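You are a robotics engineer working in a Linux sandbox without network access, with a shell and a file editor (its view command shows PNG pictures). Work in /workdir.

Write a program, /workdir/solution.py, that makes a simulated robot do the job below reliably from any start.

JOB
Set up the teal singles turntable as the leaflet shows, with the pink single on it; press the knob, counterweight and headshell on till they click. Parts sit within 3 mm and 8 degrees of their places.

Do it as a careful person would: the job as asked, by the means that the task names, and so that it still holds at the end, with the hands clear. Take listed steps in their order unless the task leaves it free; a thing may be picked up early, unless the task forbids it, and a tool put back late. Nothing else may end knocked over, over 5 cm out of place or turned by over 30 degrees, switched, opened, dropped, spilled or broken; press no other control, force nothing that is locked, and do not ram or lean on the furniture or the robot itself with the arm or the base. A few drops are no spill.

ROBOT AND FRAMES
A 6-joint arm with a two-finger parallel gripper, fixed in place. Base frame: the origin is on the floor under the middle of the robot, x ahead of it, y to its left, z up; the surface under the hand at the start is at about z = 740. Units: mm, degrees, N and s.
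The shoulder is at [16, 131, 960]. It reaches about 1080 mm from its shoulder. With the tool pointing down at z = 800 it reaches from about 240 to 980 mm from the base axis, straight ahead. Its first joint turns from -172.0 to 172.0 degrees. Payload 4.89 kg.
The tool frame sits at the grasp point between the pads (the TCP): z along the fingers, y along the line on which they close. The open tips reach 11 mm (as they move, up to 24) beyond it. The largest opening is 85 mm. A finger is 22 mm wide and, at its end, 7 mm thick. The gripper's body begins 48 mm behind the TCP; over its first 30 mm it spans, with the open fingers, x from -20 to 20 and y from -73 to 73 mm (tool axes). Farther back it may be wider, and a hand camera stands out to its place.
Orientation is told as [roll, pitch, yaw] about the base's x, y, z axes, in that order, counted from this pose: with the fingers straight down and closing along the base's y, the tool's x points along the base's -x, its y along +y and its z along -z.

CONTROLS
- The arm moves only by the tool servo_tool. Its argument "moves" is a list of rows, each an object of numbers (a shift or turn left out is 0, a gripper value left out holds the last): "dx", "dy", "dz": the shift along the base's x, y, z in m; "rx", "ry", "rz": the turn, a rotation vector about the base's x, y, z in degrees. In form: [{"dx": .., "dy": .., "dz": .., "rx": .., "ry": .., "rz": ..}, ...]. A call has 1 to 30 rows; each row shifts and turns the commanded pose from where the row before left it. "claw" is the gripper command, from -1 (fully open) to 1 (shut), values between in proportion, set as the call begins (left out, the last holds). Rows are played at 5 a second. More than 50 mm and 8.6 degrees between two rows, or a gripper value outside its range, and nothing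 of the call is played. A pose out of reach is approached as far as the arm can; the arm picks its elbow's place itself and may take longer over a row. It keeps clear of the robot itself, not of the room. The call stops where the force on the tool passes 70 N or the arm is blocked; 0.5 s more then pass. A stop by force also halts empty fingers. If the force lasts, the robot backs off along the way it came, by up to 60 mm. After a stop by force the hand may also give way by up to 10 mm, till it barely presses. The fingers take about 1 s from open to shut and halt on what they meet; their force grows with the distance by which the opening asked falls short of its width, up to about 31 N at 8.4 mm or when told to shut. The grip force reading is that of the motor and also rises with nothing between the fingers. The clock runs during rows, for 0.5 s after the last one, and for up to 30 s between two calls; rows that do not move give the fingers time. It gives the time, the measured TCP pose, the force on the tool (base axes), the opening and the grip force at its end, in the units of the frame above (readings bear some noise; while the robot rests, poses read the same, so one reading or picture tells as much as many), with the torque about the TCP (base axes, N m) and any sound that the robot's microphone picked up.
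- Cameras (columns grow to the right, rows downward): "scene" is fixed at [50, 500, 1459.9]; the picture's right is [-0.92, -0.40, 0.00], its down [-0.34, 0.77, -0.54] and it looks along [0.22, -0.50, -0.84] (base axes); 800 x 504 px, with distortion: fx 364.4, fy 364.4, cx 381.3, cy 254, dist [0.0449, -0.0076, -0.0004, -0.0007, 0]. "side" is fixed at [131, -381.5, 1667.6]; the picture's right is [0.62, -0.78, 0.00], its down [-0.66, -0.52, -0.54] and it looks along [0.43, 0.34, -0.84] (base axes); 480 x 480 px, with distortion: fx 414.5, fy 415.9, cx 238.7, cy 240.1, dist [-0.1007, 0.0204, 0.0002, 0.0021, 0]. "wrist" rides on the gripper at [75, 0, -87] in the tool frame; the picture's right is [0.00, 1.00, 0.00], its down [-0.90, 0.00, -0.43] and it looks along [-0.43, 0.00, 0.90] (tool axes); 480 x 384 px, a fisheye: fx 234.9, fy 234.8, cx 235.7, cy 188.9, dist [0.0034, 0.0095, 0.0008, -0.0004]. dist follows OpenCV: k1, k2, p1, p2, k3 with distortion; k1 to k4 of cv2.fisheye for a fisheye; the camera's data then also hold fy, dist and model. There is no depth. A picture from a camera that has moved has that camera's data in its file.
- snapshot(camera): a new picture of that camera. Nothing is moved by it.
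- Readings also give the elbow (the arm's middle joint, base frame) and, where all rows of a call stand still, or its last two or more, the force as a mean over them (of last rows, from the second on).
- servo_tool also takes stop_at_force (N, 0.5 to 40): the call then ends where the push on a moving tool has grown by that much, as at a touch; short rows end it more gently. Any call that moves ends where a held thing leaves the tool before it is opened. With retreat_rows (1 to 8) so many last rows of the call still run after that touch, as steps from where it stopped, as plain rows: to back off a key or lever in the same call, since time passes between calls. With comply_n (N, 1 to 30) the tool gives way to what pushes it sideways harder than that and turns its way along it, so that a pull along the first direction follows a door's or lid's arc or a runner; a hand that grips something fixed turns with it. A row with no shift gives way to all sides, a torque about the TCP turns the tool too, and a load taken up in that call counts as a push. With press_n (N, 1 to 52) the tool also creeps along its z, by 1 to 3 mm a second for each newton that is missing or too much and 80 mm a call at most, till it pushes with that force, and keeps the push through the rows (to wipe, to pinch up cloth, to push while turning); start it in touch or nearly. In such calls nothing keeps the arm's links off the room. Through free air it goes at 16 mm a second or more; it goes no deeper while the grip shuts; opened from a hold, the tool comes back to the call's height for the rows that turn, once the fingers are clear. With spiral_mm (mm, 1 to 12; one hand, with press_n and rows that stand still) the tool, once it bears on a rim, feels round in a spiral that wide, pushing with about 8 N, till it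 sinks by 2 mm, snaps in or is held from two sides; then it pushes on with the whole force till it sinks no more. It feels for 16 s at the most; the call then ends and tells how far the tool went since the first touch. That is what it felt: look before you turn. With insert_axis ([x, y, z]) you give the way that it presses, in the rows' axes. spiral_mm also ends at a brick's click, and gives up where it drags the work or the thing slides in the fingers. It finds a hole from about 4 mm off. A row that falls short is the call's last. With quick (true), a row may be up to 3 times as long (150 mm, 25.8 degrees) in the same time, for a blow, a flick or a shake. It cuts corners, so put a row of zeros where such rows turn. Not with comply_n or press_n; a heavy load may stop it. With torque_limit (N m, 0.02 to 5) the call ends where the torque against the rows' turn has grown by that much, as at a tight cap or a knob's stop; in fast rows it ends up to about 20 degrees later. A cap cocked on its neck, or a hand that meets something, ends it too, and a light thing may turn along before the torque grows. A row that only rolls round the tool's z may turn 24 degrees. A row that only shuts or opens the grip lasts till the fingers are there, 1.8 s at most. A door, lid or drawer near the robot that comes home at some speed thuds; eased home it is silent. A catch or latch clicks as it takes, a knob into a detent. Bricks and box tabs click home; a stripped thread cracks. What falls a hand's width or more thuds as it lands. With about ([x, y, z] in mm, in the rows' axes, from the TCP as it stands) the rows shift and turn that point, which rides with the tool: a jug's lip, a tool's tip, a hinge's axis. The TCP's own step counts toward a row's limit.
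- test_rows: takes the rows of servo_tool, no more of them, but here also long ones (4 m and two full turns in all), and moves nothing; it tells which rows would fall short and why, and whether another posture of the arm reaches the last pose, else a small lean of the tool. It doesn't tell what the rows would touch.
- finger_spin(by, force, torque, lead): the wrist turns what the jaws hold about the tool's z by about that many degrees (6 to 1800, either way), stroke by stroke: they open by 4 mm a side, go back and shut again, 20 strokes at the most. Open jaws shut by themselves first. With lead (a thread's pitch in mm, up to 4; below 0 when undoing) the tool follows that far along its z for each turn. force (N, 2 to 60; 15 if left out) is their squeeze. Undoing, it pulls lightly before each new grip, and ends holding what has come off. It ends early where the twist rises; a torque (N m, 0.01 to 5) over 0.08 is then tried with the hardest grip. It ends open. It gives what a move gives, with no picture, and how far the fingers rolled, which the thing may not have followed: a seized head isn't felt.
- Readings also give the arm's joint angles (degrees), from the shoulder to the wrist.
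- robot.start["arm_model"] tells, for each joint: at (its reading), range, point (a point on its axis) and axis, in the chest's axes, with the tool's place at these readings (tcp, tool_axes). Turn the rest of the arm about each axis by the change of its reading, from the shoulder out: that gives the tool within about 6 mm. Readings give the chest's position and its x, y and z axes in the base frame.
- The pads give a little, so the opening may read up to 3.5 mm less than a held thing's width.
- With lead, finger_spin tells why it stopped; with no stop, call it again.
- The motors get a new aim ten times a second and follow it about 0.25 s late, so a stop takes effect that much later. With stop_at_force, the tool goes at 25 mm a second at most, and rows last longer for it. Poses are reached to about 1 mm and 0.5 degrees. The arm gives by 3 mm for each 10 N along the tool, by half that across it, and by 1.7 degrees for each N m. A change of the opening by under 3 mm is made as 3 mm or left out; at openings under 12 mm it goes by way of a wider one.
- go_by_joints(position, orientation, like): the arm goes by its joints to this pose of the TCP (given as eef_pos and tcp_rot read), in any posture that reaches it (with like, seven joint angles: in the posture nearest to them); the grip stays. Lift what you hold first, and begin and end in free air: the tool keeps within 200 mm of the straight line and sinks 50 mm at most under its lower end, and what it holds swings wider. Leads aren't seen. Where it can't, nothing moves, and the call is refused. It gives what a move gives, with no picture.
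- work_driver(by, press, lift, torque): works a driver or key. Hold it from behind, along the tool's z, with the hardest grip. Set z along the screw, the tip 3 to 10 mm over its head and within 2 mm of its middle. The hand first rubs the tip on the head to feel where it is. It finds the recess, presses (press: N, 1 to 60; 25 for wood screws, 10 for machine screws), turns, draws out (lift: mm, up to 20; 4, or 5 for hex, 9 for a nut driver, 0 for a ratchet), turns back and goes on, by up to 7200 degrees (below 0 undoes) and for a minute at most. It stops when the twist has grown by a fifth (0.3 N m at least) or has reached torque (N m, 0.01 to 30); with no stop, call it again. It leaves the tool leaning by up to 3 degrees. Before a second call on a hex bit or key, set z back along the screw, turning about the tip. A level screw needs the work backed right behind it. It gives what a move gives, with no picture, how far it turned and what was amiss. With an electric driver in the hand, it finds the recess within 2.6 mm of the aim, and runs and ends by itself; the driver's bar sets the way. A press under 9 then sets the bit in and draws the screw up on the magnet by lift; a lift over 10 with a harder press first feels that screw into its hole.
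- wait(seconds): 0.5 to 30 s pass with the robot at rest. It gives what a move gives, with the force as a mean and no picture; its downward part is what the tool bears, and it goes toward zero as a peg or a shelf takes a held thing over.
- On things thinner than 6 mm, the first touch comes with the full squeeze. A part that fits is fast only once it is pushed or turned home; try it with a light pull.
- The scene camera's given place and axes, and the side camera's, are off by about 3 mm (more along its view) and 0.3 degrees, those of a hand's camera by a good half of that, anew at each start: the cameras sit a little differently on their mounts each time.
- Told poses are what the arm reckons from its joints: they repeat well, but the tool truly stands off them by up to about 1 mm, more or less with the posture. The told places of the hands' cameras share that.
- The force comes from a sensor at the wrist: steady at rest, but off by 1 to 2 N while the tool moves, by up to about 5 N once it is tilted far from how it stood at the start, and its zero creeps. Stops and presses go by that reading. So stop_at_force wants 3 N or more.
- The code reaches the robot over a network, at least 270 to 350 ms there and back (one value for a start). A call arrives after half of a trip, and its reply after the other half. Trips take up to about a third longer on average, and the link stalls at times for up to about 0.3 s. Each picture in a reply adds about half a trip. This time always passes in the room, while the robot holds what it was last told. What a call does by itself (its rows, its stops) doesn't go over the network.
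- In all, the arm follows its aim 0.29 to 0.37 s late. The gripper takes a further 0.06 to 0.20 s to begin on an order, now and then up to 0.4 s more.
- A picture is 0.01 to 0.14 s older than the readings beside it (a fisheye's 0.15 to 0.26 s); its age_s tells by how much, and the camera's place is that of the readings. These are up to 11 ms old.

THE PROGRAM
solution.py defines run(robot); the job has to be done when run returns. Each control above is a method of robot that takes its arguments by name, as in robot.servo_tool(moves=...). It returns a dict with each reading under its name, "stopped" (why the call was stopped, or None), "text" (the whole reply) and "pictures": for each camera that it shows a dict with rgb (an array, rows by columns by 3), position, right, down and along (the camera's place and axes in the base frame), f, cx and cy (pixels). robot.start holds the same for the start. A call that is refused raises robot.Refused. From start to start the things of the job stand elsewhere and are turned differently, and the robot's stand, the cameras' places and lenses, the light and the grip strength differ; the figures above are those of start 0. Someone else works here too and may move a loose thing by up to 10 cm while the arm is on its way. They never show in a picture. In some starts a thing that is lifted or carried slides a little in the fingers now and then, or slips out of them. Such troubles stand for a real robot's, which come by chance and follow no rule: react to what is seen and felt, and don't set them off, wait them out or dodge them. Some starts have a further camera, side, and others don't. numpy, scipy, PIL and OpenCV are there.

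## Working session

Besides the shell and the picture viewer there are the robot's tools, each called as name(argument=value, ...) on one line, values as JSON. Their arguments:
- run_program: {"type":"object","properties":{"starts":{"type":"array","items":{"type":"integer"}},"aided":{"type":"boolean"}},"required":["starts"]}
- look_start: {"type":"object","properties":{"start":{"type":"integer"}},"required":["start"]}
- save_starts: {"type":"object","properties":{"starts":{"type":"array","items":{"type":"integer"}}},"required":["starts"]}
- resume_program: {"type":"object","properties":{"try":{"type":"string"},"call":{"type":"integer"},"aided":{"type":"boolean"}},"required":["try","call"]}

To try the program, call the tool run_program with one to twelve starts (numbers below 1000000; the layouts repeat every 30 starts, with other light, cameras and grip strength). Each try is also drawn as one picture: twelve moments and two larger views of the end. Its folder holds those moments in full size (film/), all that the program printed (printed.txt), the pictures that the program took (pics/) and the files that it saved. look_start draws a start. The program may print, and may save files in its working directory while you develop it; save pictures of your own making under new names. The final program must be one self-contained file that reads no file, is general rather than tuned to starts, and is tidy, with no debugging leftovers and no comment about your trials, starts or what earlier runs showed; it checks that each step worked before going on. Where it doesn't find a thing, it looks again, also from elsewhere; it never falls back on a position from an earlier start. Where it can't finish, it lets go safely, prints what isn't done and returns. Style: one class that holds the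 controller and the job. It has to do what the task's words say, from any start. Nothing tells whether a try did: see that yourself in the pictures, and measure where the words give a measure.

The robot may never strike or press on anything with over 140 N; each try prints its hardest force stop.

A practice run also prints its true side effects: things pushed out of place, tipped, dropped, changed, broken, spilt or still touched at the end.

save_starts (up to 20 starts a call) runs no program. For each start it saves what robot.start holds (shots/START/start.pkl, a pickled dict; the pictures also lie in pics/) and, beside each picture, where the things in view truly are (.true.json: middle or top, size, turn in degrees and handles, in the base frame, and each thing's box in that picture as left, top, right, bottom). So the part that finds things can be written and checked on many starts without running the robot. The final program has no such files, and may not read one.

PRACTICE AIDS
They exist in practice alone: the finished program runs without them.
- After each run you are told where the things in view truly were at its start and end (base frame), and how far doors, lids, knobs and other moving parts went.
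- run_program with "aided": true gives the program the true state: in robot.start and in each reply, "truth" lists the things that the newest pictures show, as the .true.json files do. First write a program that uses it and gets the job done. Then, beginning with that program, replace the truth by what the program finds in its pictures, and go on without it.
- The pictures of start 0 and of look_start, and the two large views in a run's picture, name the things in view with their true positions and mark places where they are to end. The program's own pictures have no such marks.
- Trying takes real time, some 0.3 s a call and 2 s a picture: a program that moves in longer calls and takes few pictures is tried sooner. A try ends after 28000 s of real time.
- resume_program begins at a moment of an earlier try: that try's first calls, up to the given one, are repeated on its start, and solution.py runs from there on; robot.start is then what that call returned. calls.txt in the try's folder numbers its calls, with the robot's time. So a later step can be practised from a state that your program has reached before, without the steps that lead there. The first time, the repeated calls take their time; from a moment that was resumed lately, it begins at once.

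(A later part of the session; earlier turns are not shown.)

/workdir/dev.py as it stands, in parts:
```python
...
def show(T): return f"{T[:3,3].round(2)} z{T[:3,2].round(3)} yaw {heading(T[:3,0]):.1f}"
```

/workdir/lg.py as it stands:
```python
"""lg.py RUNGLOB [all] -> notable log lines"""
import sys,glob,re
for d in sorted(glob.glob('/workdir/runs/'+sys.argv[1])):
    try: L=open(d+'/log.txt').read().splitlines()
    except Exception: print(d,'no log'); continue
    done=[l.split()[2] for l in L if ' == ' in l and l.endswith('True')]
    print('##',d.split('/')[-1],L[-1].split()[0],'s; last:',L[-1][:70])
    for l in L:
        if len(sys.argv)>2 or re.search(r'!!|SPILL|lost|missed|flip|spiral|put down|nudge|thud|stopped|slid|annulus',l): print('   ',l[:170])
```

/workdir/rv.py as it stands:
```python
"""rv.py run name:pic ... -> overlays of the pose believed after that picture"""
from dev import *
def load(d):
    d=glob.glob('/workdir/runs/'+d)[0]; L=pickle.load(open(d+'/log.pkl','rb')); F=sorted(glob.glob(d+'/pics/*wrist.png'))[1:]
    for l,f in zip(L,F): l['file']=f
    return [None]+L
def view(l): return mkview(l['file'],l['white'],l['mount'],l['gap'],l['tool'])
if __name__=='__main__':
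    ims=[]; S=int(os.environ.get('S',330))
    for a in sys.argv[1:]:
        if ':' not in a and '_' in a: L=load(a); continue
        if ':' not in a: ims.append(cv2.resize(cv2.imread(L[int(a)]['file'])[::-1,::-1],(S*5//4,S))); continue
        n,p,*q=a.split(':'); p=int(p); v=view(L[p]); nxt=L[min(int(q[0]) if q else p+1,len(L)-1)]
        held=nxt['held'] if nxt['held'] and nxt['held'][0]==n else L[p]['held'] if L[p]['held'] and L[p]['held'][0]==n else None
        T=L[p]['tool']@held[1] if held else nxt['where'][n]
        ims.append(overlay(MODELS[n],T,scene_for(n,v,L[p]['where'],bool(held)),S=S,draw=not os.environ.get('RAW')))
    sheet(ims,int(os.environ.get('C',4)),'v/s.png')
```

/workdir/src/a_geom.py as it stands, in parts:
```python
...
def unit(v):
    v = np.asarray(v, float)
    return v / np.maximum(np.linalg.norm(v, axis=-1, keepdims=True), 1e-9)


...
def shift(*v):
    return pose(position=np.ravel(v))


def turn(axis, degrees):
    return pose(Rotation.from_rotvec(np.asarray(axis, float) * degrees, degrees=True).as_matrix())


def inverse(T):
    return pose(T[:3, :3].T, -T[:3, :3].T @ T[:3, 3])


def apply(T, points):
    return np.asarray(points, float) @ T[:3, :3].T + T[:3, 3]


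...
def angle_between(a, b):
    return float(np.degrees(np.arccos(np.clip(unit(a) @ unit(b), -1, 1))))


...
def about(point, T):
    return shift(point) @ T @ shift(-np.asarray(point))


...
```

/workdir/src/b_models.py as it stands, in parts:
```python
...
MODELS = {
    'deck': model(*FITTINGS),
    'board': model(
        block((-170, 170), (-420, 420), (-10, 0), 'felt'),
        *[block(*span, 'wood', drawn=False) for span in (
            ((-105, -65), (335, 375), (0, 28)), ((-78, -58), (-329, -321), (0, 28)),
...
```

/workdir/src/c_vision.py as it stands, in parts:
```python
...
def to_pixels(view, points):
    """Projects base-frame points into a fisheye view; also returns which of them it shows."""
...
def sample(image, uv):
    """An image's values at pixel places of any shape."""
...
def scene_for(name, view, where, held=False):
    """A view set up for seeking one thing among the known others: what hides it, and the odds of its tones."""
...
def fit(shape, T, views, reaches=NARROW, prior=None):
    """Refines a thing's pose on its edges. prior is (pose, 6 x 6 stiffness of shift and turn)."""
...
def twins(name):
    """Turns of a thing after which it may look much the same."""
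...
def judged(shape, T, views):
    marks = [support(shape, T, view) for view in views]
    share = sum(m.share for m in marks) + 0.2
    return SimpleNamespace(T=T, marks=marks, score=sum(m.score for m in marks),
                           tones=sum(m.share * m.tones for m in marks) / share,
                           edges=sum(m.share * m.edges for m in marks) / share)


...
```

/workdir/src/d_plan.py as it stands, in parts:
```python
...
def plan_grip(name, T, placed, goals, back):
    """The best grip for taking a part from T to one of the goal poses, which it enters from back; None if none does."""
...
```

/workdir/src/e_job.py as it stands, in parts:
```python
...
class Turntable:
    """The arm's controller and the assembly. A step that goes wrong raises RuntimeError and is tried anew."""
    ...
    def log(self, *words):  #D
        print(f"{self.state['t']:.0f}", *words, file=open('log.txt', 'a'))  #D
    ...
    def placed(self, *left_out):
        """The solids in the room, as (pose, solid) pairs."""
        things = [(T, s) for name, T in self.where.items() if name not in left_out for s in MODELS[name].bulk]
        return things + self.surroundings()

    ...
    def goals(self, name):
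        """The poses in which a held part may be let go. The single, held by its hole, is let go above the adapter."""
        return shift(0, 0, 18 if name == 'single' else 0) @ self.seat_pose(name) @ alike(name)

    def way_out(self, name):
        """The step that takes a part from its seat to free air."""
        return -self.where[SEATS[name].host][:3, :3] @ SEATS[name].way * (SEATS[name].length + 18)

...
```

```bash
cd /workdir; python lg.py '019*' | grep -v 'spilled' | cut -c1-110 | awk '{k=$2$3$4$5$6; if(k!=p)print; p=k}'
```

```text
## 019_start103 1991 s; last: 1991 !! the platter does not go into its place
    94 SPILL wheel 18 22 [726. -79. 821.]
    178     stopped in row 3: it sank and bears again, or is held from two sides; the commanded pose is now th
    178   spiral
    230 SPILL hub 8 22 [737. 133. 819.]
    413 SPILL platter 7 18 [821.  65. 860.]
    723 !! the platter does not go into its place
    982     stopped in row 1: the held thing left the tool; the commanded pose is now the measured one 56.0
    1045 !! the platter is not between the fingers
    1367 !! the platter does not go into its place
## 019_start104 1565 s; last: 1565   refit weight p213 by [ 0.4 -0.  -0.2] [ 0.  -0.1  0.1] t-0.42 e
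    95 SPILL wheel 2 18 [702. 268. 781.]
    243 SPILL hub 5 20 [815. 323. 817.]
    387 SPILL platter 6 16 [913. 192. 814.]
    537 SPILL knob 2 12 [ 685. -226.  772.]
    653   spiral
    701 put down knob [717. 235. 760.]
    839 SPILL adapter 8 12 [801.  68. 836.]
    988 SPILL tonearm 17 28 [ 871. -222.  817.]
    1148 SPILL headshell 7 24 [ 747. -232.  798.]
    1287 SPILL weight 9 28 [ 825. -192.  788.]
    1447 SPILL single 11 20 [906. -97. 914.]
    1504 annulus
## 019_start107 1522 s; last: 1522   refit weight p227 by [ 0.5  0.  -0.1] [ 0.  -0.1 -0. ] t-0.52 e
    96 SPILL wheel 8 18 [618. 248. 790.]
    255 SPILL hub 7 24 [632. 344. 805.]
    399     stopped in row 6: the held thing left the tool; the commanded pose is now the measured one 19.2
    399 lost at [717. 305. 791.]
    399 !! the platter slipped out of the fingers
    476     stopped in row 10: the held thing left the tool; the commanded pose is now the measured one 23.1
    476 lost at [711. 257. 813.]
    476 !! the platter slipped out of the fingers
    555     stopped in row 15: the held thing left the tool; the commanded pose is now the measured one 18.7
    555 lost at [689. 181. 841.]
    555 !! the platter slipped out of the fingers
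    698 SPILL knob 22 26 [569. -50. 814.]
    786     stopped in row 3: it sank and bears again, or is held from two sides; the commanded pose is now th
    786   spiral
    844 SPILL adapter 3 12 [550. 222. 806.]
    991 SPILL tonearm 10 30 [ 659. -300.  819.]
    1155 SPILL headshell 21 26 [555. -75. 825.]
    1286     stopped in row 5: the held thing left the tool; the commanded pose is now the measured one 0.0
    1286 lost at [ 560. -150.  788.]
    1286 !! the weight slipped out of the fingers
    1402 annulus
    1429 SPILL single 13 20 [686. -13. 862.]
    1466 annulus
## 019_start110 1215 s; last: 1215 !! no grip suits the tonearm
    94 SPILL wheel 7 20 [709. 120. 782.]
    189     stopped in row 3: it sank and bears again, or is held from two sides; the commanded pose is now th
    189   spiral
    243 SPILL hub 5 18 [755. 179. 821.]
    394 SPILL platter 10 16 [831.  19. 844.]
    549 SPILL knob 9 22 [ 735. -393.  799.]
    707 SPILL adapter 11 20 [768.   1. 827.]
    858 SPILL tonearm 15 32 [ 814. -350.  824.]
    926 !! no grip suits the tonearm
## 019_start111 1285 s; last: 1285 !! no grip suits the headshell
    88 SPILL wheel 11 18 [744. 254. 824.]
    238 SPILL hub 14 24 [783. 301. 809.]
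    384 SPILL platter 2 16 [820. 366. 772.]
    536 SPILL knob 7 16 [ 641. -125.  797.]
    641     stopped in row 3: it sank and bears again, or is held from two sides; the commanded pose is now th
    641   spiral
    701 SPILL adapter 10 14 [716. 189. 839.]
    845 SPILL tonearm 8 28 [657. -77. 797.]
    1009 SPILL headshell 11 24 [654. -98. 804.]
    1065 !! no grip suits the headshell
## 019_start113 1276 s; last: 1276 !! no grip suits the headshell
    98 SPILL wheel 6 26 [614. 315. 801.]
    254 SPILL hub 19 24 [736.  63. 833.]
    398 SPILL platter 4 18 [775. 225. 771.]
    552 SPILL knob 9 16 [ 611. -235.  805.]
    698 SPILL adapter 3 16 [592. 187. 773.]
    845 SPILL tonearm 7 22 [ 640. -384.  779.]
    1001 SPILL headshell 19 24 [ 640. -176.  826.]
    1059 !! no grip suits the headshell
## 019_start116 1523 s; last: 1523 !! no grip suits the headshell
    53 !! the base has moved
    156 SPILL wheel 6 24 [675. 225. 773.]
    303 SPILL hub 4 26 [705. 306. 817.]
    460 SPILL platter 11 28 [826. 133. 811.]
    544     stopped in row 18: the held thing left the tool; the commanded pose is now the measured one 8.9
    544 lost at [814.  18. 826.]
    544 !! the platter slipped out of the fingers
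    626 !! the platter is not between the fingers
    766 SPILL knob 6 26 [ 640. -316.  792.]
    862     stopped in row 3: it sank and bears again, or is held from two sides; the commanded pose is now th
    862   spiral
    922 SPILL adapter 10 16 [747.  45. 828.]
    1072 SPILL tonearm 8 18 [ 713. -245.  810.]
    1247 SPILL headshell 40 48 [674.   2. 872.]
    1304 !! no grip suits the headshell
## 019_start118 1218 s; last: 1218 !! no grip suits the knob
    91 SPILL wheel 4 20 [746. 304. 771.]
    235 SPILL hub 11 26 [877. 278. 810.]
    383 SPILL platter 7 18 [925. 201. 862.]
    543 SPILL knob 19 30 [ 934. -107.  809.]
    696 !! the knob was not found
    1218 !! no grip suits the knob
## 019_start94 2036 s; last: 2036 !! the adapter does not go into its place
    97 SPILL wheel 3 18 [679. 294. 771.]
    253 SPILL hub 20 24 [777.  96. 835.]
    398 SPILL platter 7 18 [823. 218. 862.]
    567 SPILL knob 24 28 [853.  78. 828.]
    713 SPILL adapter 10 18 [712. 158. 844.]
    792 put down adapter [557. 109. 758.]
    995 !! the adapter does not go into its place
    1066 put down adapter [557. 109. 758.]
    1256 !! the adapter does not go into its place
    1323 put down adapter [557. 109. 758.]
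    1516 !! the adapter does not go into its place
    1583 put down adapter [557. 109. 758.]
    1776 !! the adapter does not go into its place
    1845 put down adapter [557. 109. 758.]
    2036 !! the adapter does not go into its place
## 019_start97 1404 s; last: 1404 !! no grip suits the headshell
    60 !! the base has moved
    172 SPILL wheel 9 28 [749. 202. 774.]
    320 SPILL hub 3 26 [767. 394. 798.]
    479 SPILL platter 16 26 [882.  86. 819.]
    637 SPILL knob 20 28 [798. -73. 834.]
    737     stopped in row 3: it sank and bears again, or is held from two sides; the commanded pose is now th
    737   spiral
    799 SPILL adapter 14 18 [835. -16. 848.]
    904   spiral
    965 SPILL tonearm 22 50 [ 741. -166.  804.]
    1126 SPILL headshell 39 50 [733.  -7. 873.]
    1194 !! no grip suits the headshell
```

```bash
cd /workdir && for s in 94 103 110 111 113 116 118 97; do echo "## $s"; grep -E "^[0-9]+ +(adapter|platter|tonearm|headshell|knob) p" runs/019_start$s/log.txt | tail -2 | cut -c1-150; done; echo; awk '$1>=410 && $1<=730' runs/019_start103/log.txt | cut -c1-150 | head -50; awk '$1>=760 && $1<=850' runs/019_start94/log.txt | cut -c1-150; head -20 runs/019_start97/log.txt | cut -c1-150
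```

```text
## 94
1958   adapter p238 at [549.8 109.4 758.3] tilt 91 s2.3 t0.62 e0.44 1.0/0.54 1.0/0.54 1.0/0.33 err [-0.2 -0.6 -0.7] tt90
2003   adapter p242 at [549.8 109.  758.6] tilt 90 s2.1 t0.62 e0.41 1.0/0.50 1.0/0.54 1.0/0.29 err [-0.2  0.  -0.4] tt90
## 103
1902   platter p257 at [ 781.7 -127.7  822.6] tilt 0 s2.7 t0.59 e0.55 1.0/0.56 1.0/0.60 1.0/0.59 err [ 0.7  0.3 -0.4] tt0
1948   platter p262 at [ 781. -127.  823.] tilt 0 s2.5 t0.56 e0.56 0.9/0.63 0.9/0.62 0.9/0.57 err [-0.  1. -0.] tt0
## 110
1143   tonearm p167 at [ 749.3 -368.5  758.9] tilt 90 s2.3 t0.66 e0.37 0.8/0.34 0.9/0.39 1.0/0.45 err [-0.7 -0.5 -0.1] tt90
1215   tonearm p179 at [ 749.2 -368.6  758.9] tilt 90 s2.4 t0.66 e0.38 0.8/0.35 0.9/0.41 1.0/0.45 err [-0.8 -0.6 -0.1] tt90
## 111
1230   headshell p189 at [ 683.9 -106.2  758. ] tilt 179 s1.5 t0.23 e0.44 1.0/0.51 1.0/0.46 1.0/0.45 err [-0.1 -1.2  0. ] tt90
1285   headshell p201 at [ 684.1 -106.3  758. ] tilt 179 s1.5 t0.24 e0.43 1.0/0.51 1.0/0.48 1.0/0.39 err [ 0.1 -1.3  0. ] tt90
## 113
1222   headshell p188 at [ 590.8 -176.3  758.1] tilt 179 s1.7 t0.27 e0.50 1.0/0.55 1.0/0.54 0.9/0.51 err [ 0.8 -0.3  0.1] tt90
1276   headshell p200 at [ 590.7 -176.   758.4] tilt 179 s1.6 t0.25 e0.49 1.0/0.55 1.0/0.53 0.9/0.47 err [0.7 0.  0.4] tt90
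## 116
1469   headshell p224 at [697.7  23.7 798.6] tilt 179 s1.2 t0.22 e0.45 0.7/0.54 0.6/0.36 1.0/0.54 err [-0.3 -0.3  0.6] tt90
1523   headshell p236 at [697.7  23.6 798.6] tilt 179 s1.2 t0.20 e0.47 0.7/0.55 0.6/0.45 1.0/0.53 err [-0.3 -0.4  0.6] tt90
## 118
1200   knob p235 at [ 934.5 -142.4  758.4] tilt 174 s1.0 t0.05 e0.46 0.0/0.00 1.0/0.59 0.0/0.00 0.4/0.38 0.0/0.00 err [ 0.5 -0.4  0.4] tt180
1218   knob p238 at [ 933.9 -141.9  758.1] tilt 179 s2.4 t0.58 e0.44 1.0/0.54 1.0/0.39 1.0/0.48 err [-0.1  0.1  0.1] tt180
## 97
1352   headshell p202 at [752.5 -49.3 797.8] tilt 89 s1.1 t0.14 e0.45 0.9/0.51 0.6/0.49 0.9/0.45 err [ 0.5 -0.3 -0.2] tt90
1404   headshell p214 at [752.5 -49.3 797.8] tilt 90 s1.1 t0.14 e0.45 0.9/0.54 0.6/0.45 0.9/0.46 err [ 0.5 -0.3 -0.2] tt90

413 SPILL platter 7 18 [821.  65. 860.]
415 !! spilled
435   platter p69 at [861.   84.7 781.2] tilt 18 s1.5 t0.42 e0.40 0.5/0.48 1.0/0.55 0.2/0.43 0.9/0.35 0.4/0.25 err [0.  0.7 0.2] tt18
455   confirm base p73 by [-0.2 -0.  -0.1] [ 0.  -0.  -0.1] e0.50 n1708
470   platter p76 at [860.9  84.8 781.2] tilt 18 s2.5 t0.58 e0.55 1.0/0.57 1.0/0.58 1.0/0.60 err [-0.1  0.8  0.2] tt18
470 == platter [ 178.4 -136.3  -20.4] False
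470 plan platter 0.3 w55 tilt 18
478   refit platter p77 by [-0.3  0.1  0. ] [ 0.  -0.   0.1] t0.70 e0.57 sh0.94
489   gap 54.8 for 55 force [0.6, -0.8, -0.2]
498   hold platter p78 by [ 0.2  0.1 -0.3] [ 0.1 -0.3 -0.1] s0.70 t0.57 e0.48 sh0.86 err [0.3 0.6 0.3] tt0
498   loose platter p78 by [ 0.2  0.1 -0.4] [ 0.1 -0.5 -0.1] s0.71 t0.57 e0.50 sh0.86 err [0.3 0.6 0.2] tt0
498   confirm base p78 by [-0.4  0.2  0. ] [0. 0. 0.] e0.55 n138
508   short 20.7 off [ 0.2 -0.5 20.7] [-0.3, -0.1, -1.9]
508   short 20.7 off [ 0.2 -0.5 20.7] [-0.3, -0.1, -1.9]
523   confirm base p81 by [ 0.2 -0.1  0. ] [ 0. -0.  0.] e0.35 n517
523   platter p81 at [ 781.1 -127.5  822.8] tilt 0 s2.3 t0.56 e0.53 0.9/0.61 1.0/0.58 0.9/0.51 err [ 0.1  0.5 -0.2] tt0
523 == platter [-0.4 -0.2 20.6] False
523 plan platter 0.2 w55 tilt 0
532   refit platter p82 by [-0.3 -0.5  0. ] [-0. -0.  0.] t0.67 e0.53 sh0.94
541   gap 54.8 for 55 force [-0.6, -0.6, 0.3]
549   hold platter p83 by [ 0.  -0.1 -0.1] [ 0.3  0.  -0.1] s0.68 t0.57 e0.47 sh0.86 err [-0.1  0.2 -0.3] tt1
549   loose platter p83 by [ 0.2 -0.1  0.2] [ 0.3  0.7 -0.1] s0.68 t0.57 e0.45 sh0.86 err [ 0.   0.2 -0.1] tt1
549   confirm base p83 by [-0.  -0.1 -0. ] [-0. -0.  0.] e0.57 n138
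557   short 20.7 off [ 0.  -0.3 20.7] [-0.2, -0.4, -2.9]
557   short 20.7 off [ 0.  -0.3 20.7] [-0.2, -0.4, -2.9]
572   confirm base p86 by [0.1 0.1 0.1] [0. 0. 0.] e0.35 n520
572   platter p86 at [ 782.  -128.   821.8] tilt 0 s0.7 t0.44 e0.24 1.0/0.22 1.0/0.29 0.9/0.26 err [ 1.   0.  -1.2] tt1
584   platter p89 at [ 781.1 -127.4  822.9] tilt 0 s2.7 t0.60 e0.55 1.0/0.56 1.0/0.60 1.0/0.59 err [ 0.1  0.6 -0.1] tt1
584 == platter [-0.2 -0.  20.6] False
584 plan platter 0.2 w55 tilt 0
590   refit platter p90 by [-0.1 -0.4  0. ] [-0.  -0.   0.1] t0.67 e0.55 sh0.94
601   gap 54.8 for 55 force [-0.2, -0.1, 0.1]
610   hold platter p91 by [ 0.  -0.3 -0.2] [ 0.3  0.  -0.1] s0.69 t0.58 e0.47 sh0.87 err [0.4 0.5 0.1] tt1
610   loose platter p91 by [ 0.1 -0.2  0.1] [ 0.3  0.8 -0.1] s0.69 t0.58 e0.45 sh0.87 err [0.5 0.5 0.3] tt1
610   confirm base p91 by [-0.1 -0.2 -0. ] [-0. -0.  0.] e0.56 n138
618   short 20.7 off [ 0.1  0.  20.7] [0.1, -0.6, -2.1]
618   short 20.7 off [ 0.1  0.  20.7] [0.1, -0.6, -2.1]
633   confirm base p94 by [0.2 0.3 0. ] [ 0.  0. -0.] e0.35 n524
633   platter p94 at [ 781.4 -127.1  822.8] tilt 0 s2.4 t0.57 e0.53 0.9/0.61 0.9/0.59 0.9/0.52 err [ 0.4  0.9 -0.2] tt1
633 == platter [-0.1 -0.3 20.6] False
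633 plan platter 0.2 w55 tilt 0
641   refit platter p95 by [-0.2 -0.3  0. ] [-0.  -0.   0.1] t0.68 e0.52 sh0.94
652   gap 54.8 for 55 force [0.0, -0.5, -0.2]
660   hold platter p96 by [ 0.6  0.1 -0.4] [ 0.1 -0.1 -0.1] s0.68 t0.58 e0.47 sh0.86 err [ 0.2  0.4 -0. ] tt0
660   loose platter p96 by [ 0.6  0.1 -0.7] [ 0.1 -0.6 -0.1] s0.72 t0.58 e0.50 sh0.86 err [ 0.2  0.4 -0.3] tt0
660   confirm base p96 by [-0.1  0.1  0. ] [ 0.  0. -0.] e0.54 n138
668   short 20.9 off [ 0.1  0.  20.9] [-0.3, -0.3, -2.4]
668   short 20.9 off [ 0.1  0.  20.9] [-0.3, -0.3, -2.4]
684   confirm base p99 by [ 0.1 -0.2 -0. ] [-0. -0.  0.] e0.34 n520
684   platter p99 at [ 781.2 -127.   822.7] tilt 0 s2.4 t0.56 e0.54 1.0/0.61 0.9/0.59 0.9/0.55 err [ 0.2  1.  -0.3] tt0
766   adapter p110 at [710.4 107.4 796.1] tilt 180 s3.8 t0.82 e0.65 1.0/0.68 1.0/0.71 1.0/0.69 err [ 0.4 -0.6  0.1] tt180
766 == adapter [75.  59.5 -7. ] False
766 plan adapter 5.0 w37.4 tilt 60
778   refit adapter p111 by [ 1.2 -0.7  0.2] [0. 0. 0.] t0.50 e0.41 sh1.00
790   gap 37.1 for 37.4 force [1.1, -0.1, 1.4]
792 put down adapter [557. 109. 758.]
825   adapter p114 at [551.5 110.1 758.7] tilt 91 s2.3 t0.64 e0.44 1.0/0.52 1.0/0.53 1.0/0.35 err [ 0.5  0.1 -0.3] tt90
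825 == adapter [ 91.8 211.  -50.8] False
825 plan adapter 1.0 w37.4 tilt 1
833   refit adapter p115 by [-0.2 -0.1 -0. ] [-0.  -0.   0.2] t0.68 e0.46 sh1.00
844   gap 37.1 for 37.4 force [0.7, 0.5, 0.2]
845 put down adapter [557. 109. 758.]
2   board p1 at [807.7  -3.4 770. ] tilt 0 s0.4 t0.13 e0.38 1.0/0.46 
19   base p6 at [818.4 -18.9 795.6] tilt 0 s1.0 t0.70 e0.17 0.7/0.13 0.7/0.16 1.0/0.20 0.7/0.21 0.8/0.20 err [-5.6  7.1  1.6] tt0
19   single p6 at [ 869.8 -300.9  797.9] tilt 0 s3.1 t0.78 e0.68 0.0/0.00 0.6/0.69 0.6/0.72 0.9/0.79 0.4/0.68 err [-2.2 -0.9  1.9] tt0
19   platter p6 at [868.4 284.7 757.9] tilt 0 s2.1 t0.61 e0.41 0.4/0.31 1.0/0.45 0.7/0.47 1.0/0.46 0.0/0.00 err [-1.6 -0.3 -0.1] tt0
19 mount [ 0.03 -0.76  1.43] [-0.09  0.05  0.18]
19   adapter p6 at [625.7  53.3 751.5] tilt 20 s4.0 t0.74 e0.50 0.7/0.37 1.0/0.50 1.0/0.60 1.0/0.59 0.0/0.00 err [-0.3 -0.7 -0.5] tt19
19   hub p6 at [746.9 427.2 769.3] tilt 0 s2.4 t0.54 e0.42 1.0/0.60 1.0/0.42 1.0/0.33 0.0/0.00 0.0/0.00 err [-1.1 -0.8  1.3] tt0
19   tonearm p6 at [ 741.3 -287.9  770. ] tilt 0 s3.7 t0.65 e0.46 0.0/0.00 0.4/0.43 1.0/0.48 1.0/0.51 1.0/0.49 err [-0.7 -0.9  0. ] tt0
19   wheel p6 at [662.7 299.3 755.1] tilt 0 s1.2 t-0.11 e0.47 1.0/0.53 1.0/0.48 1.0/0.48 0.0/0.00 0.0/0.00 err [-1.3 -0.7  0.1] tt0
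19   headshell p6 at [ 678.7 -305.2  758.8] tilt 0 s1.5 t0.43 e0.39 0.0/0.00 0.0/0.00 1.0/0.43 1.0/0.42 1.0/0.41 err [-1.3 -1.2  0.8] tt90
19   knob p6 at [ 719.6 -456.7  748.1] tilt 0 s2.3 t0.66 e0.44 0.0/0.00 0.0/0.00 1.0/0.46 1.0/0.47 1.0/0.47 err [-1.4 -0.7  0.1] tt0
19   weight p6 at [ 680.1 -205.   763.6] tilt 85 s1.2 t0.25 e0.32 0.0/0.00 0.6/0.28 1.0/0.27 1.0/0.52 1.0/0.28 err [-1.9 -0.   0.6] tt90
60 mount [ 0.29 -0.8   1.62] [-0.13  0.05  0.16]
60   confirm base p10 by [-0.  0.  0.] [-0.  0.  0.] e0.24 n1113
60 !! the base has moved
72   board p11 at [807.5  -2.8 770. ] tilt 0 s0.4 t0.14 e0.38 1.0/0.45 
89   base p16 at [822.7 -27.2 795.6] tilt 0 s2.7 t0.77 e0.33 0.7/0.31 0.7/0.33 1.0/0.41 0.7/0.32 0.8/0.33 err [-1.3 -1.2  1.6] tt0
89   single p16 at [ 870.1 -300.7  798. ] tilt 0 s3.1 t0.78 e0.67 0.0/0.00 0.6/0.72 0.6/0.70 0.9/0.79 0.4/0.64 err [-1.9 -0.7  2. ] tt0
89   platter p16 at [867.7 284.2 758.8] tilt 0 s2.2 t0.62 e0.43 0.4/0.37 1.0/0.46 0.7/0.47 1.0/0.46 0.0/0.00 err [-2.3 -0.8  0.8] tt0
89 mount [ 0.07 -0.68  1.46] [-0.01  0.05  0.16]
```

```bash
cd /workdir && grep -E "hub p" runs/019_start103/log.txt | cut -c1-150; C=3 S=330 python rv.py '019_start118' 236 237 238 '019_start110' 177 178 179 '019_start97' 212 213 214
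```

```text
19   hub p6 at [672.6 254.5 783.2] tilt 0 s2.9 t0.66 e0.47 1.0/0.59 1.0/0.53 1.0/0.37 0.0/0.00 0.0/0.00 err [-2.4 -0.5  1.2] tt0
209   hub p34 at [674.8 255.6 783. ] tilt 0 s3.0 t0.70 e0.49 1.0/0.48 1.0/0.56 1.0/0.53 err [-0.2  0.6  1. ] tt0
218   refit hub p35 by [-0.4  0.1  0. ] [ 0. -0.  0.] t0.71 e0.46 sh0.98
252   hub p40 at [737.2 132.4 778.9] tilt 0 s3.2 t0.61 e0.42 1.0/0.47 1.0/0.51 1.0/0.46 1.0/0.31 0.0/0.00 err [0.2 0.4 0.9] tt0
287   hub p47 at [660.5  84.5 764.4] tilt 41 s0.2 t0.43 e0.16 1.0/0.24 1.0/0.16 1.0/0.11 err [ 0.5  1.5 -6.6] tt136
304   hub p52 at [660.1  83.5 771.4] tilt 44 s3.9 t0.63 e0.48 1.0/0.38 1.0/0.44 1.0/0.69 1.0/0.52 0.0/0.00 err [0.1 0.5 0.4] tt136
318   hub p55 at [660.3  83.9 771. ] tilt 43 s2.3 t0.67 e0.39 1.0/0.48 1.0/0.44 1.0/0.32 err [0.3 0.9 0. ] tt136
327   refit hub p56 by [0.  0.1 0. ] [ 0. -0.  0.] t0.73 e0.38 sh0.95
345   hold hub p57 by [-0.2  0.1  0. ] [0.  0.2 0. ] s0.48 t0.20 e0.33 sh0.63 err [0.1 0.7 1. ] tt179
345   loose hub p57 by [-0.2  0.1  0.9] [-0.  -7.2 -0. ] s0.66 t0.21 e0.41 sh0.64 err [0.1 0.7 1.8] tt179
374   hub p60 at [ 780.4 -127.8  796.9] tilt 0 s2.4 t0.36 e0.49 1.0/0.52 1.0/0.55 1.0/0.49 err [ 0.4  1.2 -0.1] tt180
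```

View /workdir/v/s.png

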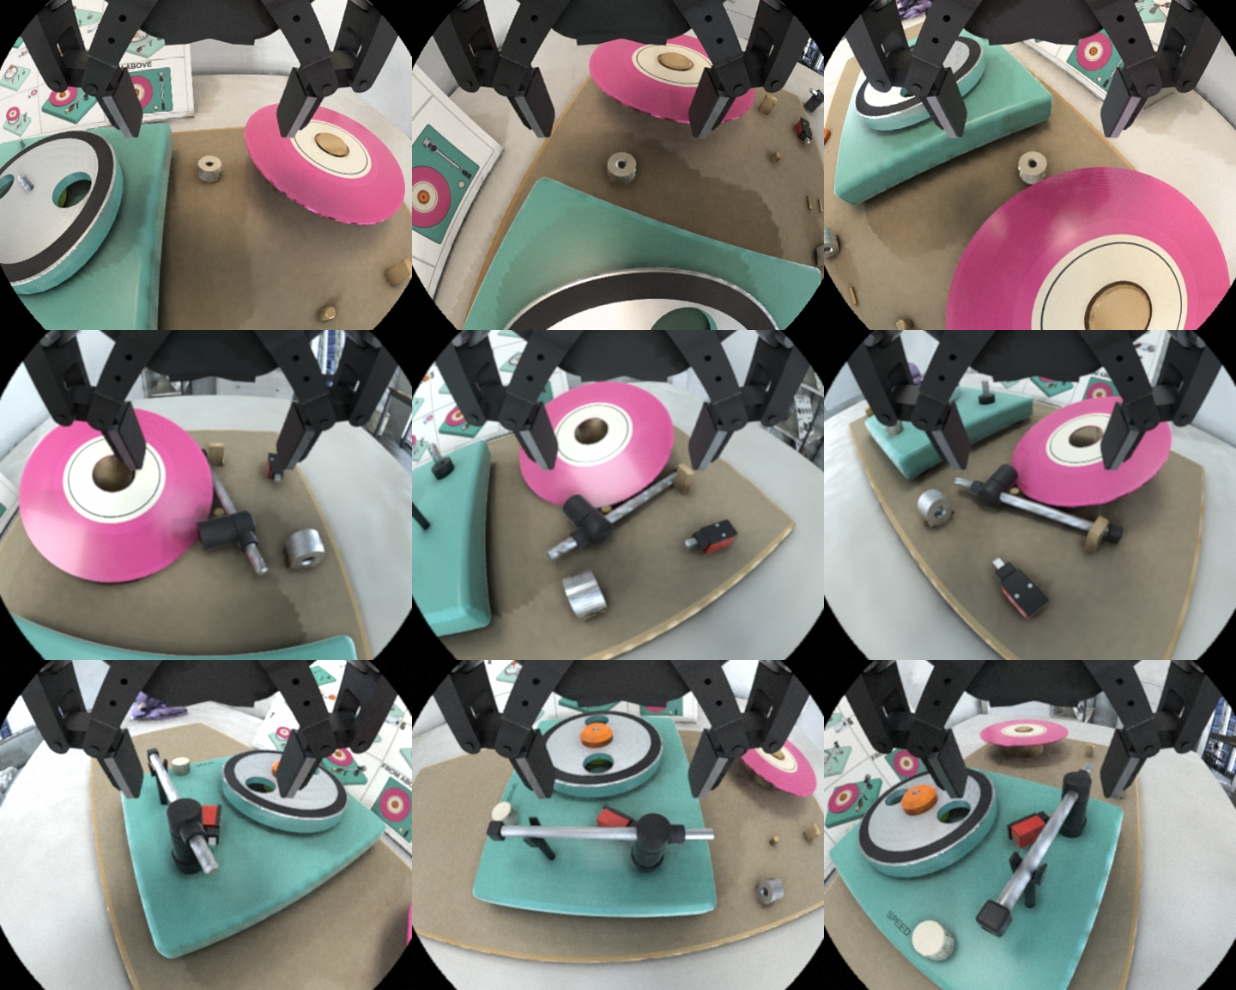

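```bash
cd /workdir && RAW=1 C=4 S=300 python rv.py '019_start103' hub:32:35 hub:33:35 hub:34:35 hub:35:35 hub:53:56 hub:54:56 hub:55:56 hub:56:56 hub:57 hub:58:61 hub:59:61 hub:60:61
```

```text
(no output)
```

View /workdir/v/s.png

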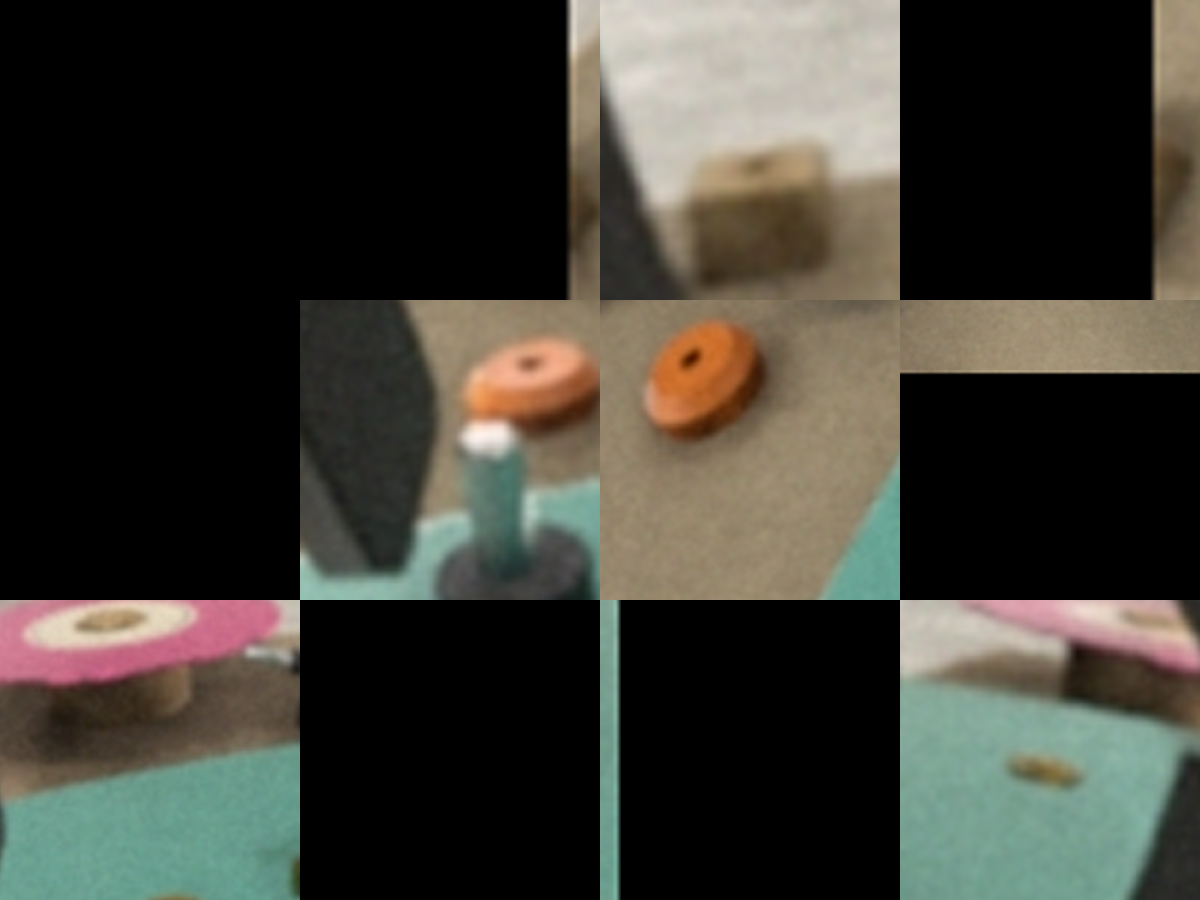

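```bash
cd /workdir && for s in 103 94 118; do ls runs/019_start$s/pics/*wrist.png | wc -l; python -c "
import pickle;print(len(pickle.load(open('runs/019_start$s/log.pkl','rb'))))"; done; ls runs/019_start103/pics/ | grep wrist.png | sed -n '1,4p;100,102p' ; ls runs/019_start103/pics/ | tail -3; df -h /workdir | tail -1
```

```text
265
264
244
243
239
238
000_wrist.png
002_wrist.png
005_wrist.png
007_wrist.png
303_wrist.png
305_wrist.png
307_wrist.png
984_wrist.png
994_wrist.json
994_wrist.png
/dev/vda        252G  3.0G   79G   4% /
```

```bash
cd /workdir && sed -i "s|F=sorted(glob.glob(d+'/pics/\*wrist.png'))\[1:\]|F=sorted(glob.glob(d+'/pics/*wrist.png'),key=lambda f:int(os.path.basename(f).split('_')[0]))[1:]|" rv.py && ls runs/019_start103/pics/ | sort -n | tail -2; RAW=1 C=4 S=300 python rv.py '019_start103' hub:32:35 hub:33:35 hub:34:35 hub:35:35 hub:53:56 hub:54:56 hub:55:56 hub:56:56 hub:57 hub:58:61 hub:59:61 hub:60:61
```

```text
1052_wrist.json
1052_wrist.png
```

View /workdir/v/s.png

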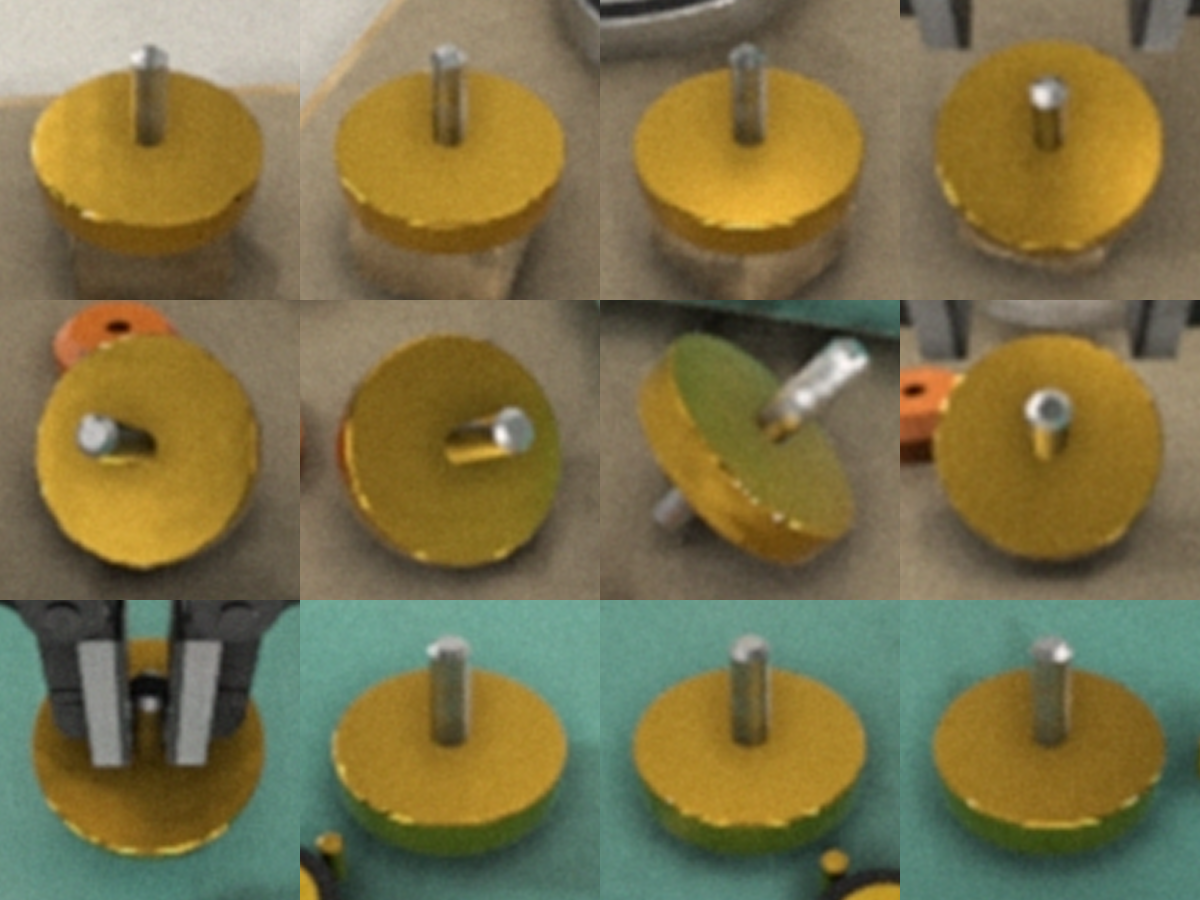

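```bash
cd /workdir && grep -h -B0 -E "gap .* for (6.8|7.8|49.4)" runs/01[6-9]*/log.txt /dev/null -H | sed 's/runs.//; s/.log.txt//' | cut -c1-60 | paste - - ; 
cat > t15.py <<'E'
from rv import *
import re
def width(T,views):
    out=[]
    for v in views:
        eye=apply(inverse(T),v.T[:3,3]); side=unit(np.cross(Z,eye)); 
        if np.hypot(*eye[:2])<0.35*abs(eye[2]): continue
        s=np.sign(eye[2]-4.5); zs=4.5+s*np.arange(10,24.)
        rs=np.arange(-6,6.01,0.1)
        P=zs[:,None,None]*Z+rs[None,:,None]*side
        uv,sh=to_pixels(v,apply(T,P))
        c=sample(v.colour,uv).mean(0)*(1,2,2)
        g=np.linalg.norm(np.gradient(c,axis=0),axis=1)
        l=np.argmax(g*(np.abs(rs+3.7)<1.2)); r=np.argmax(g*(np.abs(rs-3.7)<1.2))
        out.append(rs[r]-rs[l])
    return np.round(out,1)
for d in sorted(glob.glob('runs/01[7-9]*')):
    try: L=load(d[5:])
    except Exception: continue
    for l in open(d+'/log.txt'):
        m=re.match(r'\d+   hub p(\d+) at .* tilt (\d+) s\S+ t\S+ e(\S+) (\S+ \S+ \S+) err .* tt(\d+)',l)
        if m and float(m[3])>0.25:
            p=int(m[1]); T=L[p+1]['where'].get('hub')
            if T is None: continue
            V=[view(L[q]) for q in range(p-2,p+1)]; S=[scene_for('hub',v,L[p]['where']) for v in V]
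            sc=[judged(MODELS['hub'],fit(MODELS['hub'],P,S),S).score for P in (T,T@twins('hub')[0])]
            print(d[5:],p,m[2],'true',m[5],width(T,V),'%.2f'%(sc[0]-sc[1]))
E
python t15.py
```

```text
016_start15:158   gap 49.9 for 49.4 force [0.7, -0.1, 2.8]	--
016_start15:207   gap 6.7 for 6.8 force [-0.4, 0.1, 2.5]	--
017_start62:241   gap 6.8 for 6.8 force [-0.3, 0.6, -0.5]	--
017_start68:162   gap 6.8 for 6.8 force [0.1, -0.1, 0.7]	--
017_start70:167   gap 6.7 for 6.8 force [0.2, 0.3, -1.1]	--
017_start76:161   gap 6.6 for 6.8 force [-0.2, 0.1, 0.5]	--
017_start78:242   gap 6.8 for 6.8 force [1.6, 0.3, 2.2]	--
017_start78:322   gap 6.8 for 6.8 force [1.6, 0.1, 1.8]	--
017_start84:240   gap 6.8 for 6.8 force [0.3, -0.2, 0.5]	--
017_start87:168   gap 6.8 for 6.8 force [-0.4, -0.2, 0.1]	--
017_start89:167   gap 6.8 for 6.8 force [-0.3, 0.8, 0.3]	--
018_start93:236   gap 6.8 for 6.8 force [0.3, 0.5, 0.5]	--
018_start93:316   gap 6.8 for 6.8 force [-0.1, -0.1, 0.2]	--
019_start103:224   gap 6.8 for 6.8 force [-0.5, 0.2, 0.4]	--
019_start103:335   gap 8.0 for 6.8 force [-1.8, 0.8, 0.1]	--
019_start104:238   gap 6.8 for 6.8 force [-0.2, -0.4, -0.7]	--
019_start104:318   gap 6.8 for 6.8 force [-0.2, 0.8, 0.0]	--
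019_start107:249   gap 6.8 for 6.8 force [1.3, -0.2, 3.1]	--
019_start107:327   gap 6.8 for 6.8 force [1.6, -1.2, -0.7]	--
019_start110:238   gap 6.7 for 6.8 force [0.0, 0.0, 0.3]	--
019_start110:314   gap 6.7 for 6.8 force [0.2, 1.1, 0.5]	--
019_start111:229   gap 6.8 for 6.8 force [1.6, 0.7, -0.4]	--
019_start111:314   gap 6.8 for 6.8 force [1.0, 0.5, -0.6]	--
019_start113:242   gap 6.8 for 6.8 force [0.6, -0.2, 0.6]	--
019_start113:329   gap 6.8 for 6.8 force [-0.1, 0.6, 0.5]	--
019_start116:299   gap 6.7 for 6.8 force [-2.0, -0.4, 1.8]	--
019_start116:381   gap 6.7 for 6.8 force [-1.1, 0.5, -1.7]	--
019_start118:228   gap 6.8 for 6.8 force [-0.2, 1.3, 0.4]	--
019_start118:313   gap 6.8 for 6.8 force [0.6, 0.7, 0.2]	--
019_start94:240   gap 6.6 for 6.8 force [0.8, 0.0, 0.9]	--
019_start94:322   gap 6.6 for 6.8 force [0.9, -0.1, 0.8]	--
019_start97:316   gap 6.8 for 6.8 force [-0.3, -0.4, -0.3]	--
019_start97:397   gap 6.8 for 6.8 force [-0.4, 0.3, -0.4]	
017_start62 34 0 true 0 [7.3 7.3 7.2] 0.63
017_start62 39 0 true 0 [7.2 7.4 7.7] 0.55
017_start68 21 0 true 0 [6.9 6.7 8.3] 0.30
017_start68 26 0 true 0 [7.7 6.8 8. ] 0.39
017_start70 21 0 true 0 [8.  6.5 7.6] 0.48
017_start70 26 0 true 0 [7.  7.6 7.6] 0.53
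017_start76 21 0 true 0 [6.9 7.7 7.2] 0.40
017_start76 26 0 true 0 [6.5 7.2 7.4] 0.46
017_start78 34 47 true 47 [8.9 5.8 7.2] 0.27
017_start78 47 48 true 47 [6.2 8.5 5.7] 0.29
017_start78 52 0 true 0 [8.  7.5 8.3] 0.30
017_start84 34 0 true 0 [7.3 7.4 7.1] 0.52
017_start84 39 0 true 0 [7.8 6.6 6.8] 0.50
017_start87 21 0 true 0 [7.9 7.7 6.9] 0.59
017_start87 26 0 true 0 [7.2 6.7 8.1] 0.56
017_start89 21 1 true 0 [6.9 8.6 7.2] 0.30
017_start89 26 0 true 0 [7.  7.3 8.2] 0.32
018_start93 34 0 true 0 [6.7 8.  7.7] 0.37
018_start93 47 0 true 0 [6.7 6.9 8. ] 0.52
018_start93 52 0 true 0 [6.2 7.8 7.9] 0.54
019_start103 34 0 true 0 [8.  7.  7.7] 0.47
019_start103 55 43 true 136 [7.6 8.4 7.2] -0.23
019_start103 60 0 true 180 [7.6 8.8 8.9] -0.20
019_start104 34 0 true 0 [7.  7.7 6.9] 0.49
019_start104 47 0 true 0 [8.5 7.2 6.3] 0.31
019_start104 52 0 true 0 [7.7 7.  8.1] 0.46
019_start107 37 47 true 47 [8.2 7.  7. ] 0.29
019_start107 50 17 true 18 [7.3 6.  6. ] 0.41
019_start107 55 0 true 0 [7.7 6.7 7.5] 0.46
019_start110 34 0 true 0 [7.9 7.3 7.8] 0.40
019_start110 47 1 true 0 [8.3 6.6 8.1] 0.29
019_start110 52 0 true 0 [7.3 7.3 7.6] 0.38
019_start111 34 47 true 47 [8.7 6.  6.9] 0.41
019_start111 47 17 true 18 [6.1 7.5 7.1] 0.46
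019_start111 52 0 true 0 [7.9 7.7 7.6] 0.40
019_start113 34 0 true 0 [7.4 6.9 6.9] 0.61
019_start113 47 0 true 0 [6.7 6.9 7.5] 0.57
019_start113 52 0 true 0 [6.6 6.5 6.4] 0.59
019_start116 44 47 true 47 [8.7 6.7 6.5] 0.52
019_start116 57 47 true 47 [6.5 6.3 8.1] 0.15
019_start116 62 0 true 0 [7.1 7.1 7.7] 0.56
019_start118 34 0 true 0 [6.8 7.4 7.1] 0.42
019_start118 47 0 true 0 [6.8 6.7 7.3] 0.45
019_start118 52 0 true 0 [8.1 6.1 6.7] 0.38
019_start94 34 0 true 0 [6.7 7.8 7.7] 0.46
019_start94 47 0 true 0 [8.4 6.7 7. ] 0.42
019_start94 52 0 true 0 [6.6 6.8 7.7] 0.53
019_start97 44 0 true 0 [7.3 6.9 7.7] 0.34
019_start97 57 0 true 0 [8.  8.3 7.7] 0.27
019_start97 62 1 true 0 [7.7 6.7 7.1] 0.44
```

```bash
cd /workdir && cat > t16.py <<'E'
from rv import *
exec(open('src/e_job.py').read())
def job(L,p):
    j=Turntable(SimpleNamespace(start={'t':0})); j.where=dict(L[p]['where']); j.fitted=L[p]['fitted']; j.truth=L[p]['truth']; j.log=lambda *a: print(*a); return j
if __name__=='__main__':
  L=load('019_start94'); j=job(L,115); name='adapter'; T=j.where[name]; print(show(T), show(j.where['board']))
  for dx in (0,-50,100):
    for yaw in range(0,360,45):
        P=shift(dx,0,10*(dx>0))@about(T[:3,3],turn(Z,yaw))@T; t=time.time()
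        if dx>0: P=shift(0,200,0)@P
        p=plan_grip(name,P,j.placed(name),j.goals(name),j.way_out(name))
        print(dx,yaw,P[:3,2].round(1),p and (round(p.cost,1),round(angle_between((p.start@p.grip)[:3,2],-Z))),'%.1f'%(time.time()-t))
E
python t16.py
```

```text
[558.   110.15 758.75] z[-1.    0.   -0.01] yaw 156.3 [760.72  49.47 749.7 ] z[ 0. -0.  1.] yaw 0.0
0 0 [-1.  0. -0.] None 0.2
0 45 [-0.7 -0.7 -0. ] None 0.1
0 90 [-0. -1. -0.] None 0.1
0 135 [ 0.7 -0.7 -0. ] None 0.1
0 180 [ 1. -0. -0.] None 0.1
0 225 [ 0.7  0.7 -0. ] None 0.1
0 270 [ 0.  1. -0.] None 0.1
0 315 [-0.7  0.7 -0. ] None 0.1
-50 0 [-1.  0. -0.] None 0.1
-50 45 [-0.7 -0.7 -0. ] None 0.1
-50 90 [-0. -1. -0.] None 0.1
-50 135 [ 0.7 -0.7 -0. ] None 0.1
-50 180 [ 1. -0. -0.] None 0.1
-50 225 [ 0.7  0.7 -0. ] None 0.1
-50 270 [ 0.  1. -0.] None 0.1
-50 315 [-0.7  0.7 -0. ] None 0.1
100 0 [-1.  0. -0.] None 0.1
100 45 [-0.7 -0.7 -0. ] None 0.1
100 90 [-0. -1. -0.] None 0.1
100 135 [ 0.7 -0.7 -0. ] None 0.1
100 180 [ 1. -0. -0.] None 0.1
100 225 [ 0.7  0.7 -0. ] None 0.1
100 270 [ 0.  1. -0.] None 0.1
100 315 [-0.7  0.7 -0. ] None 0.1
```

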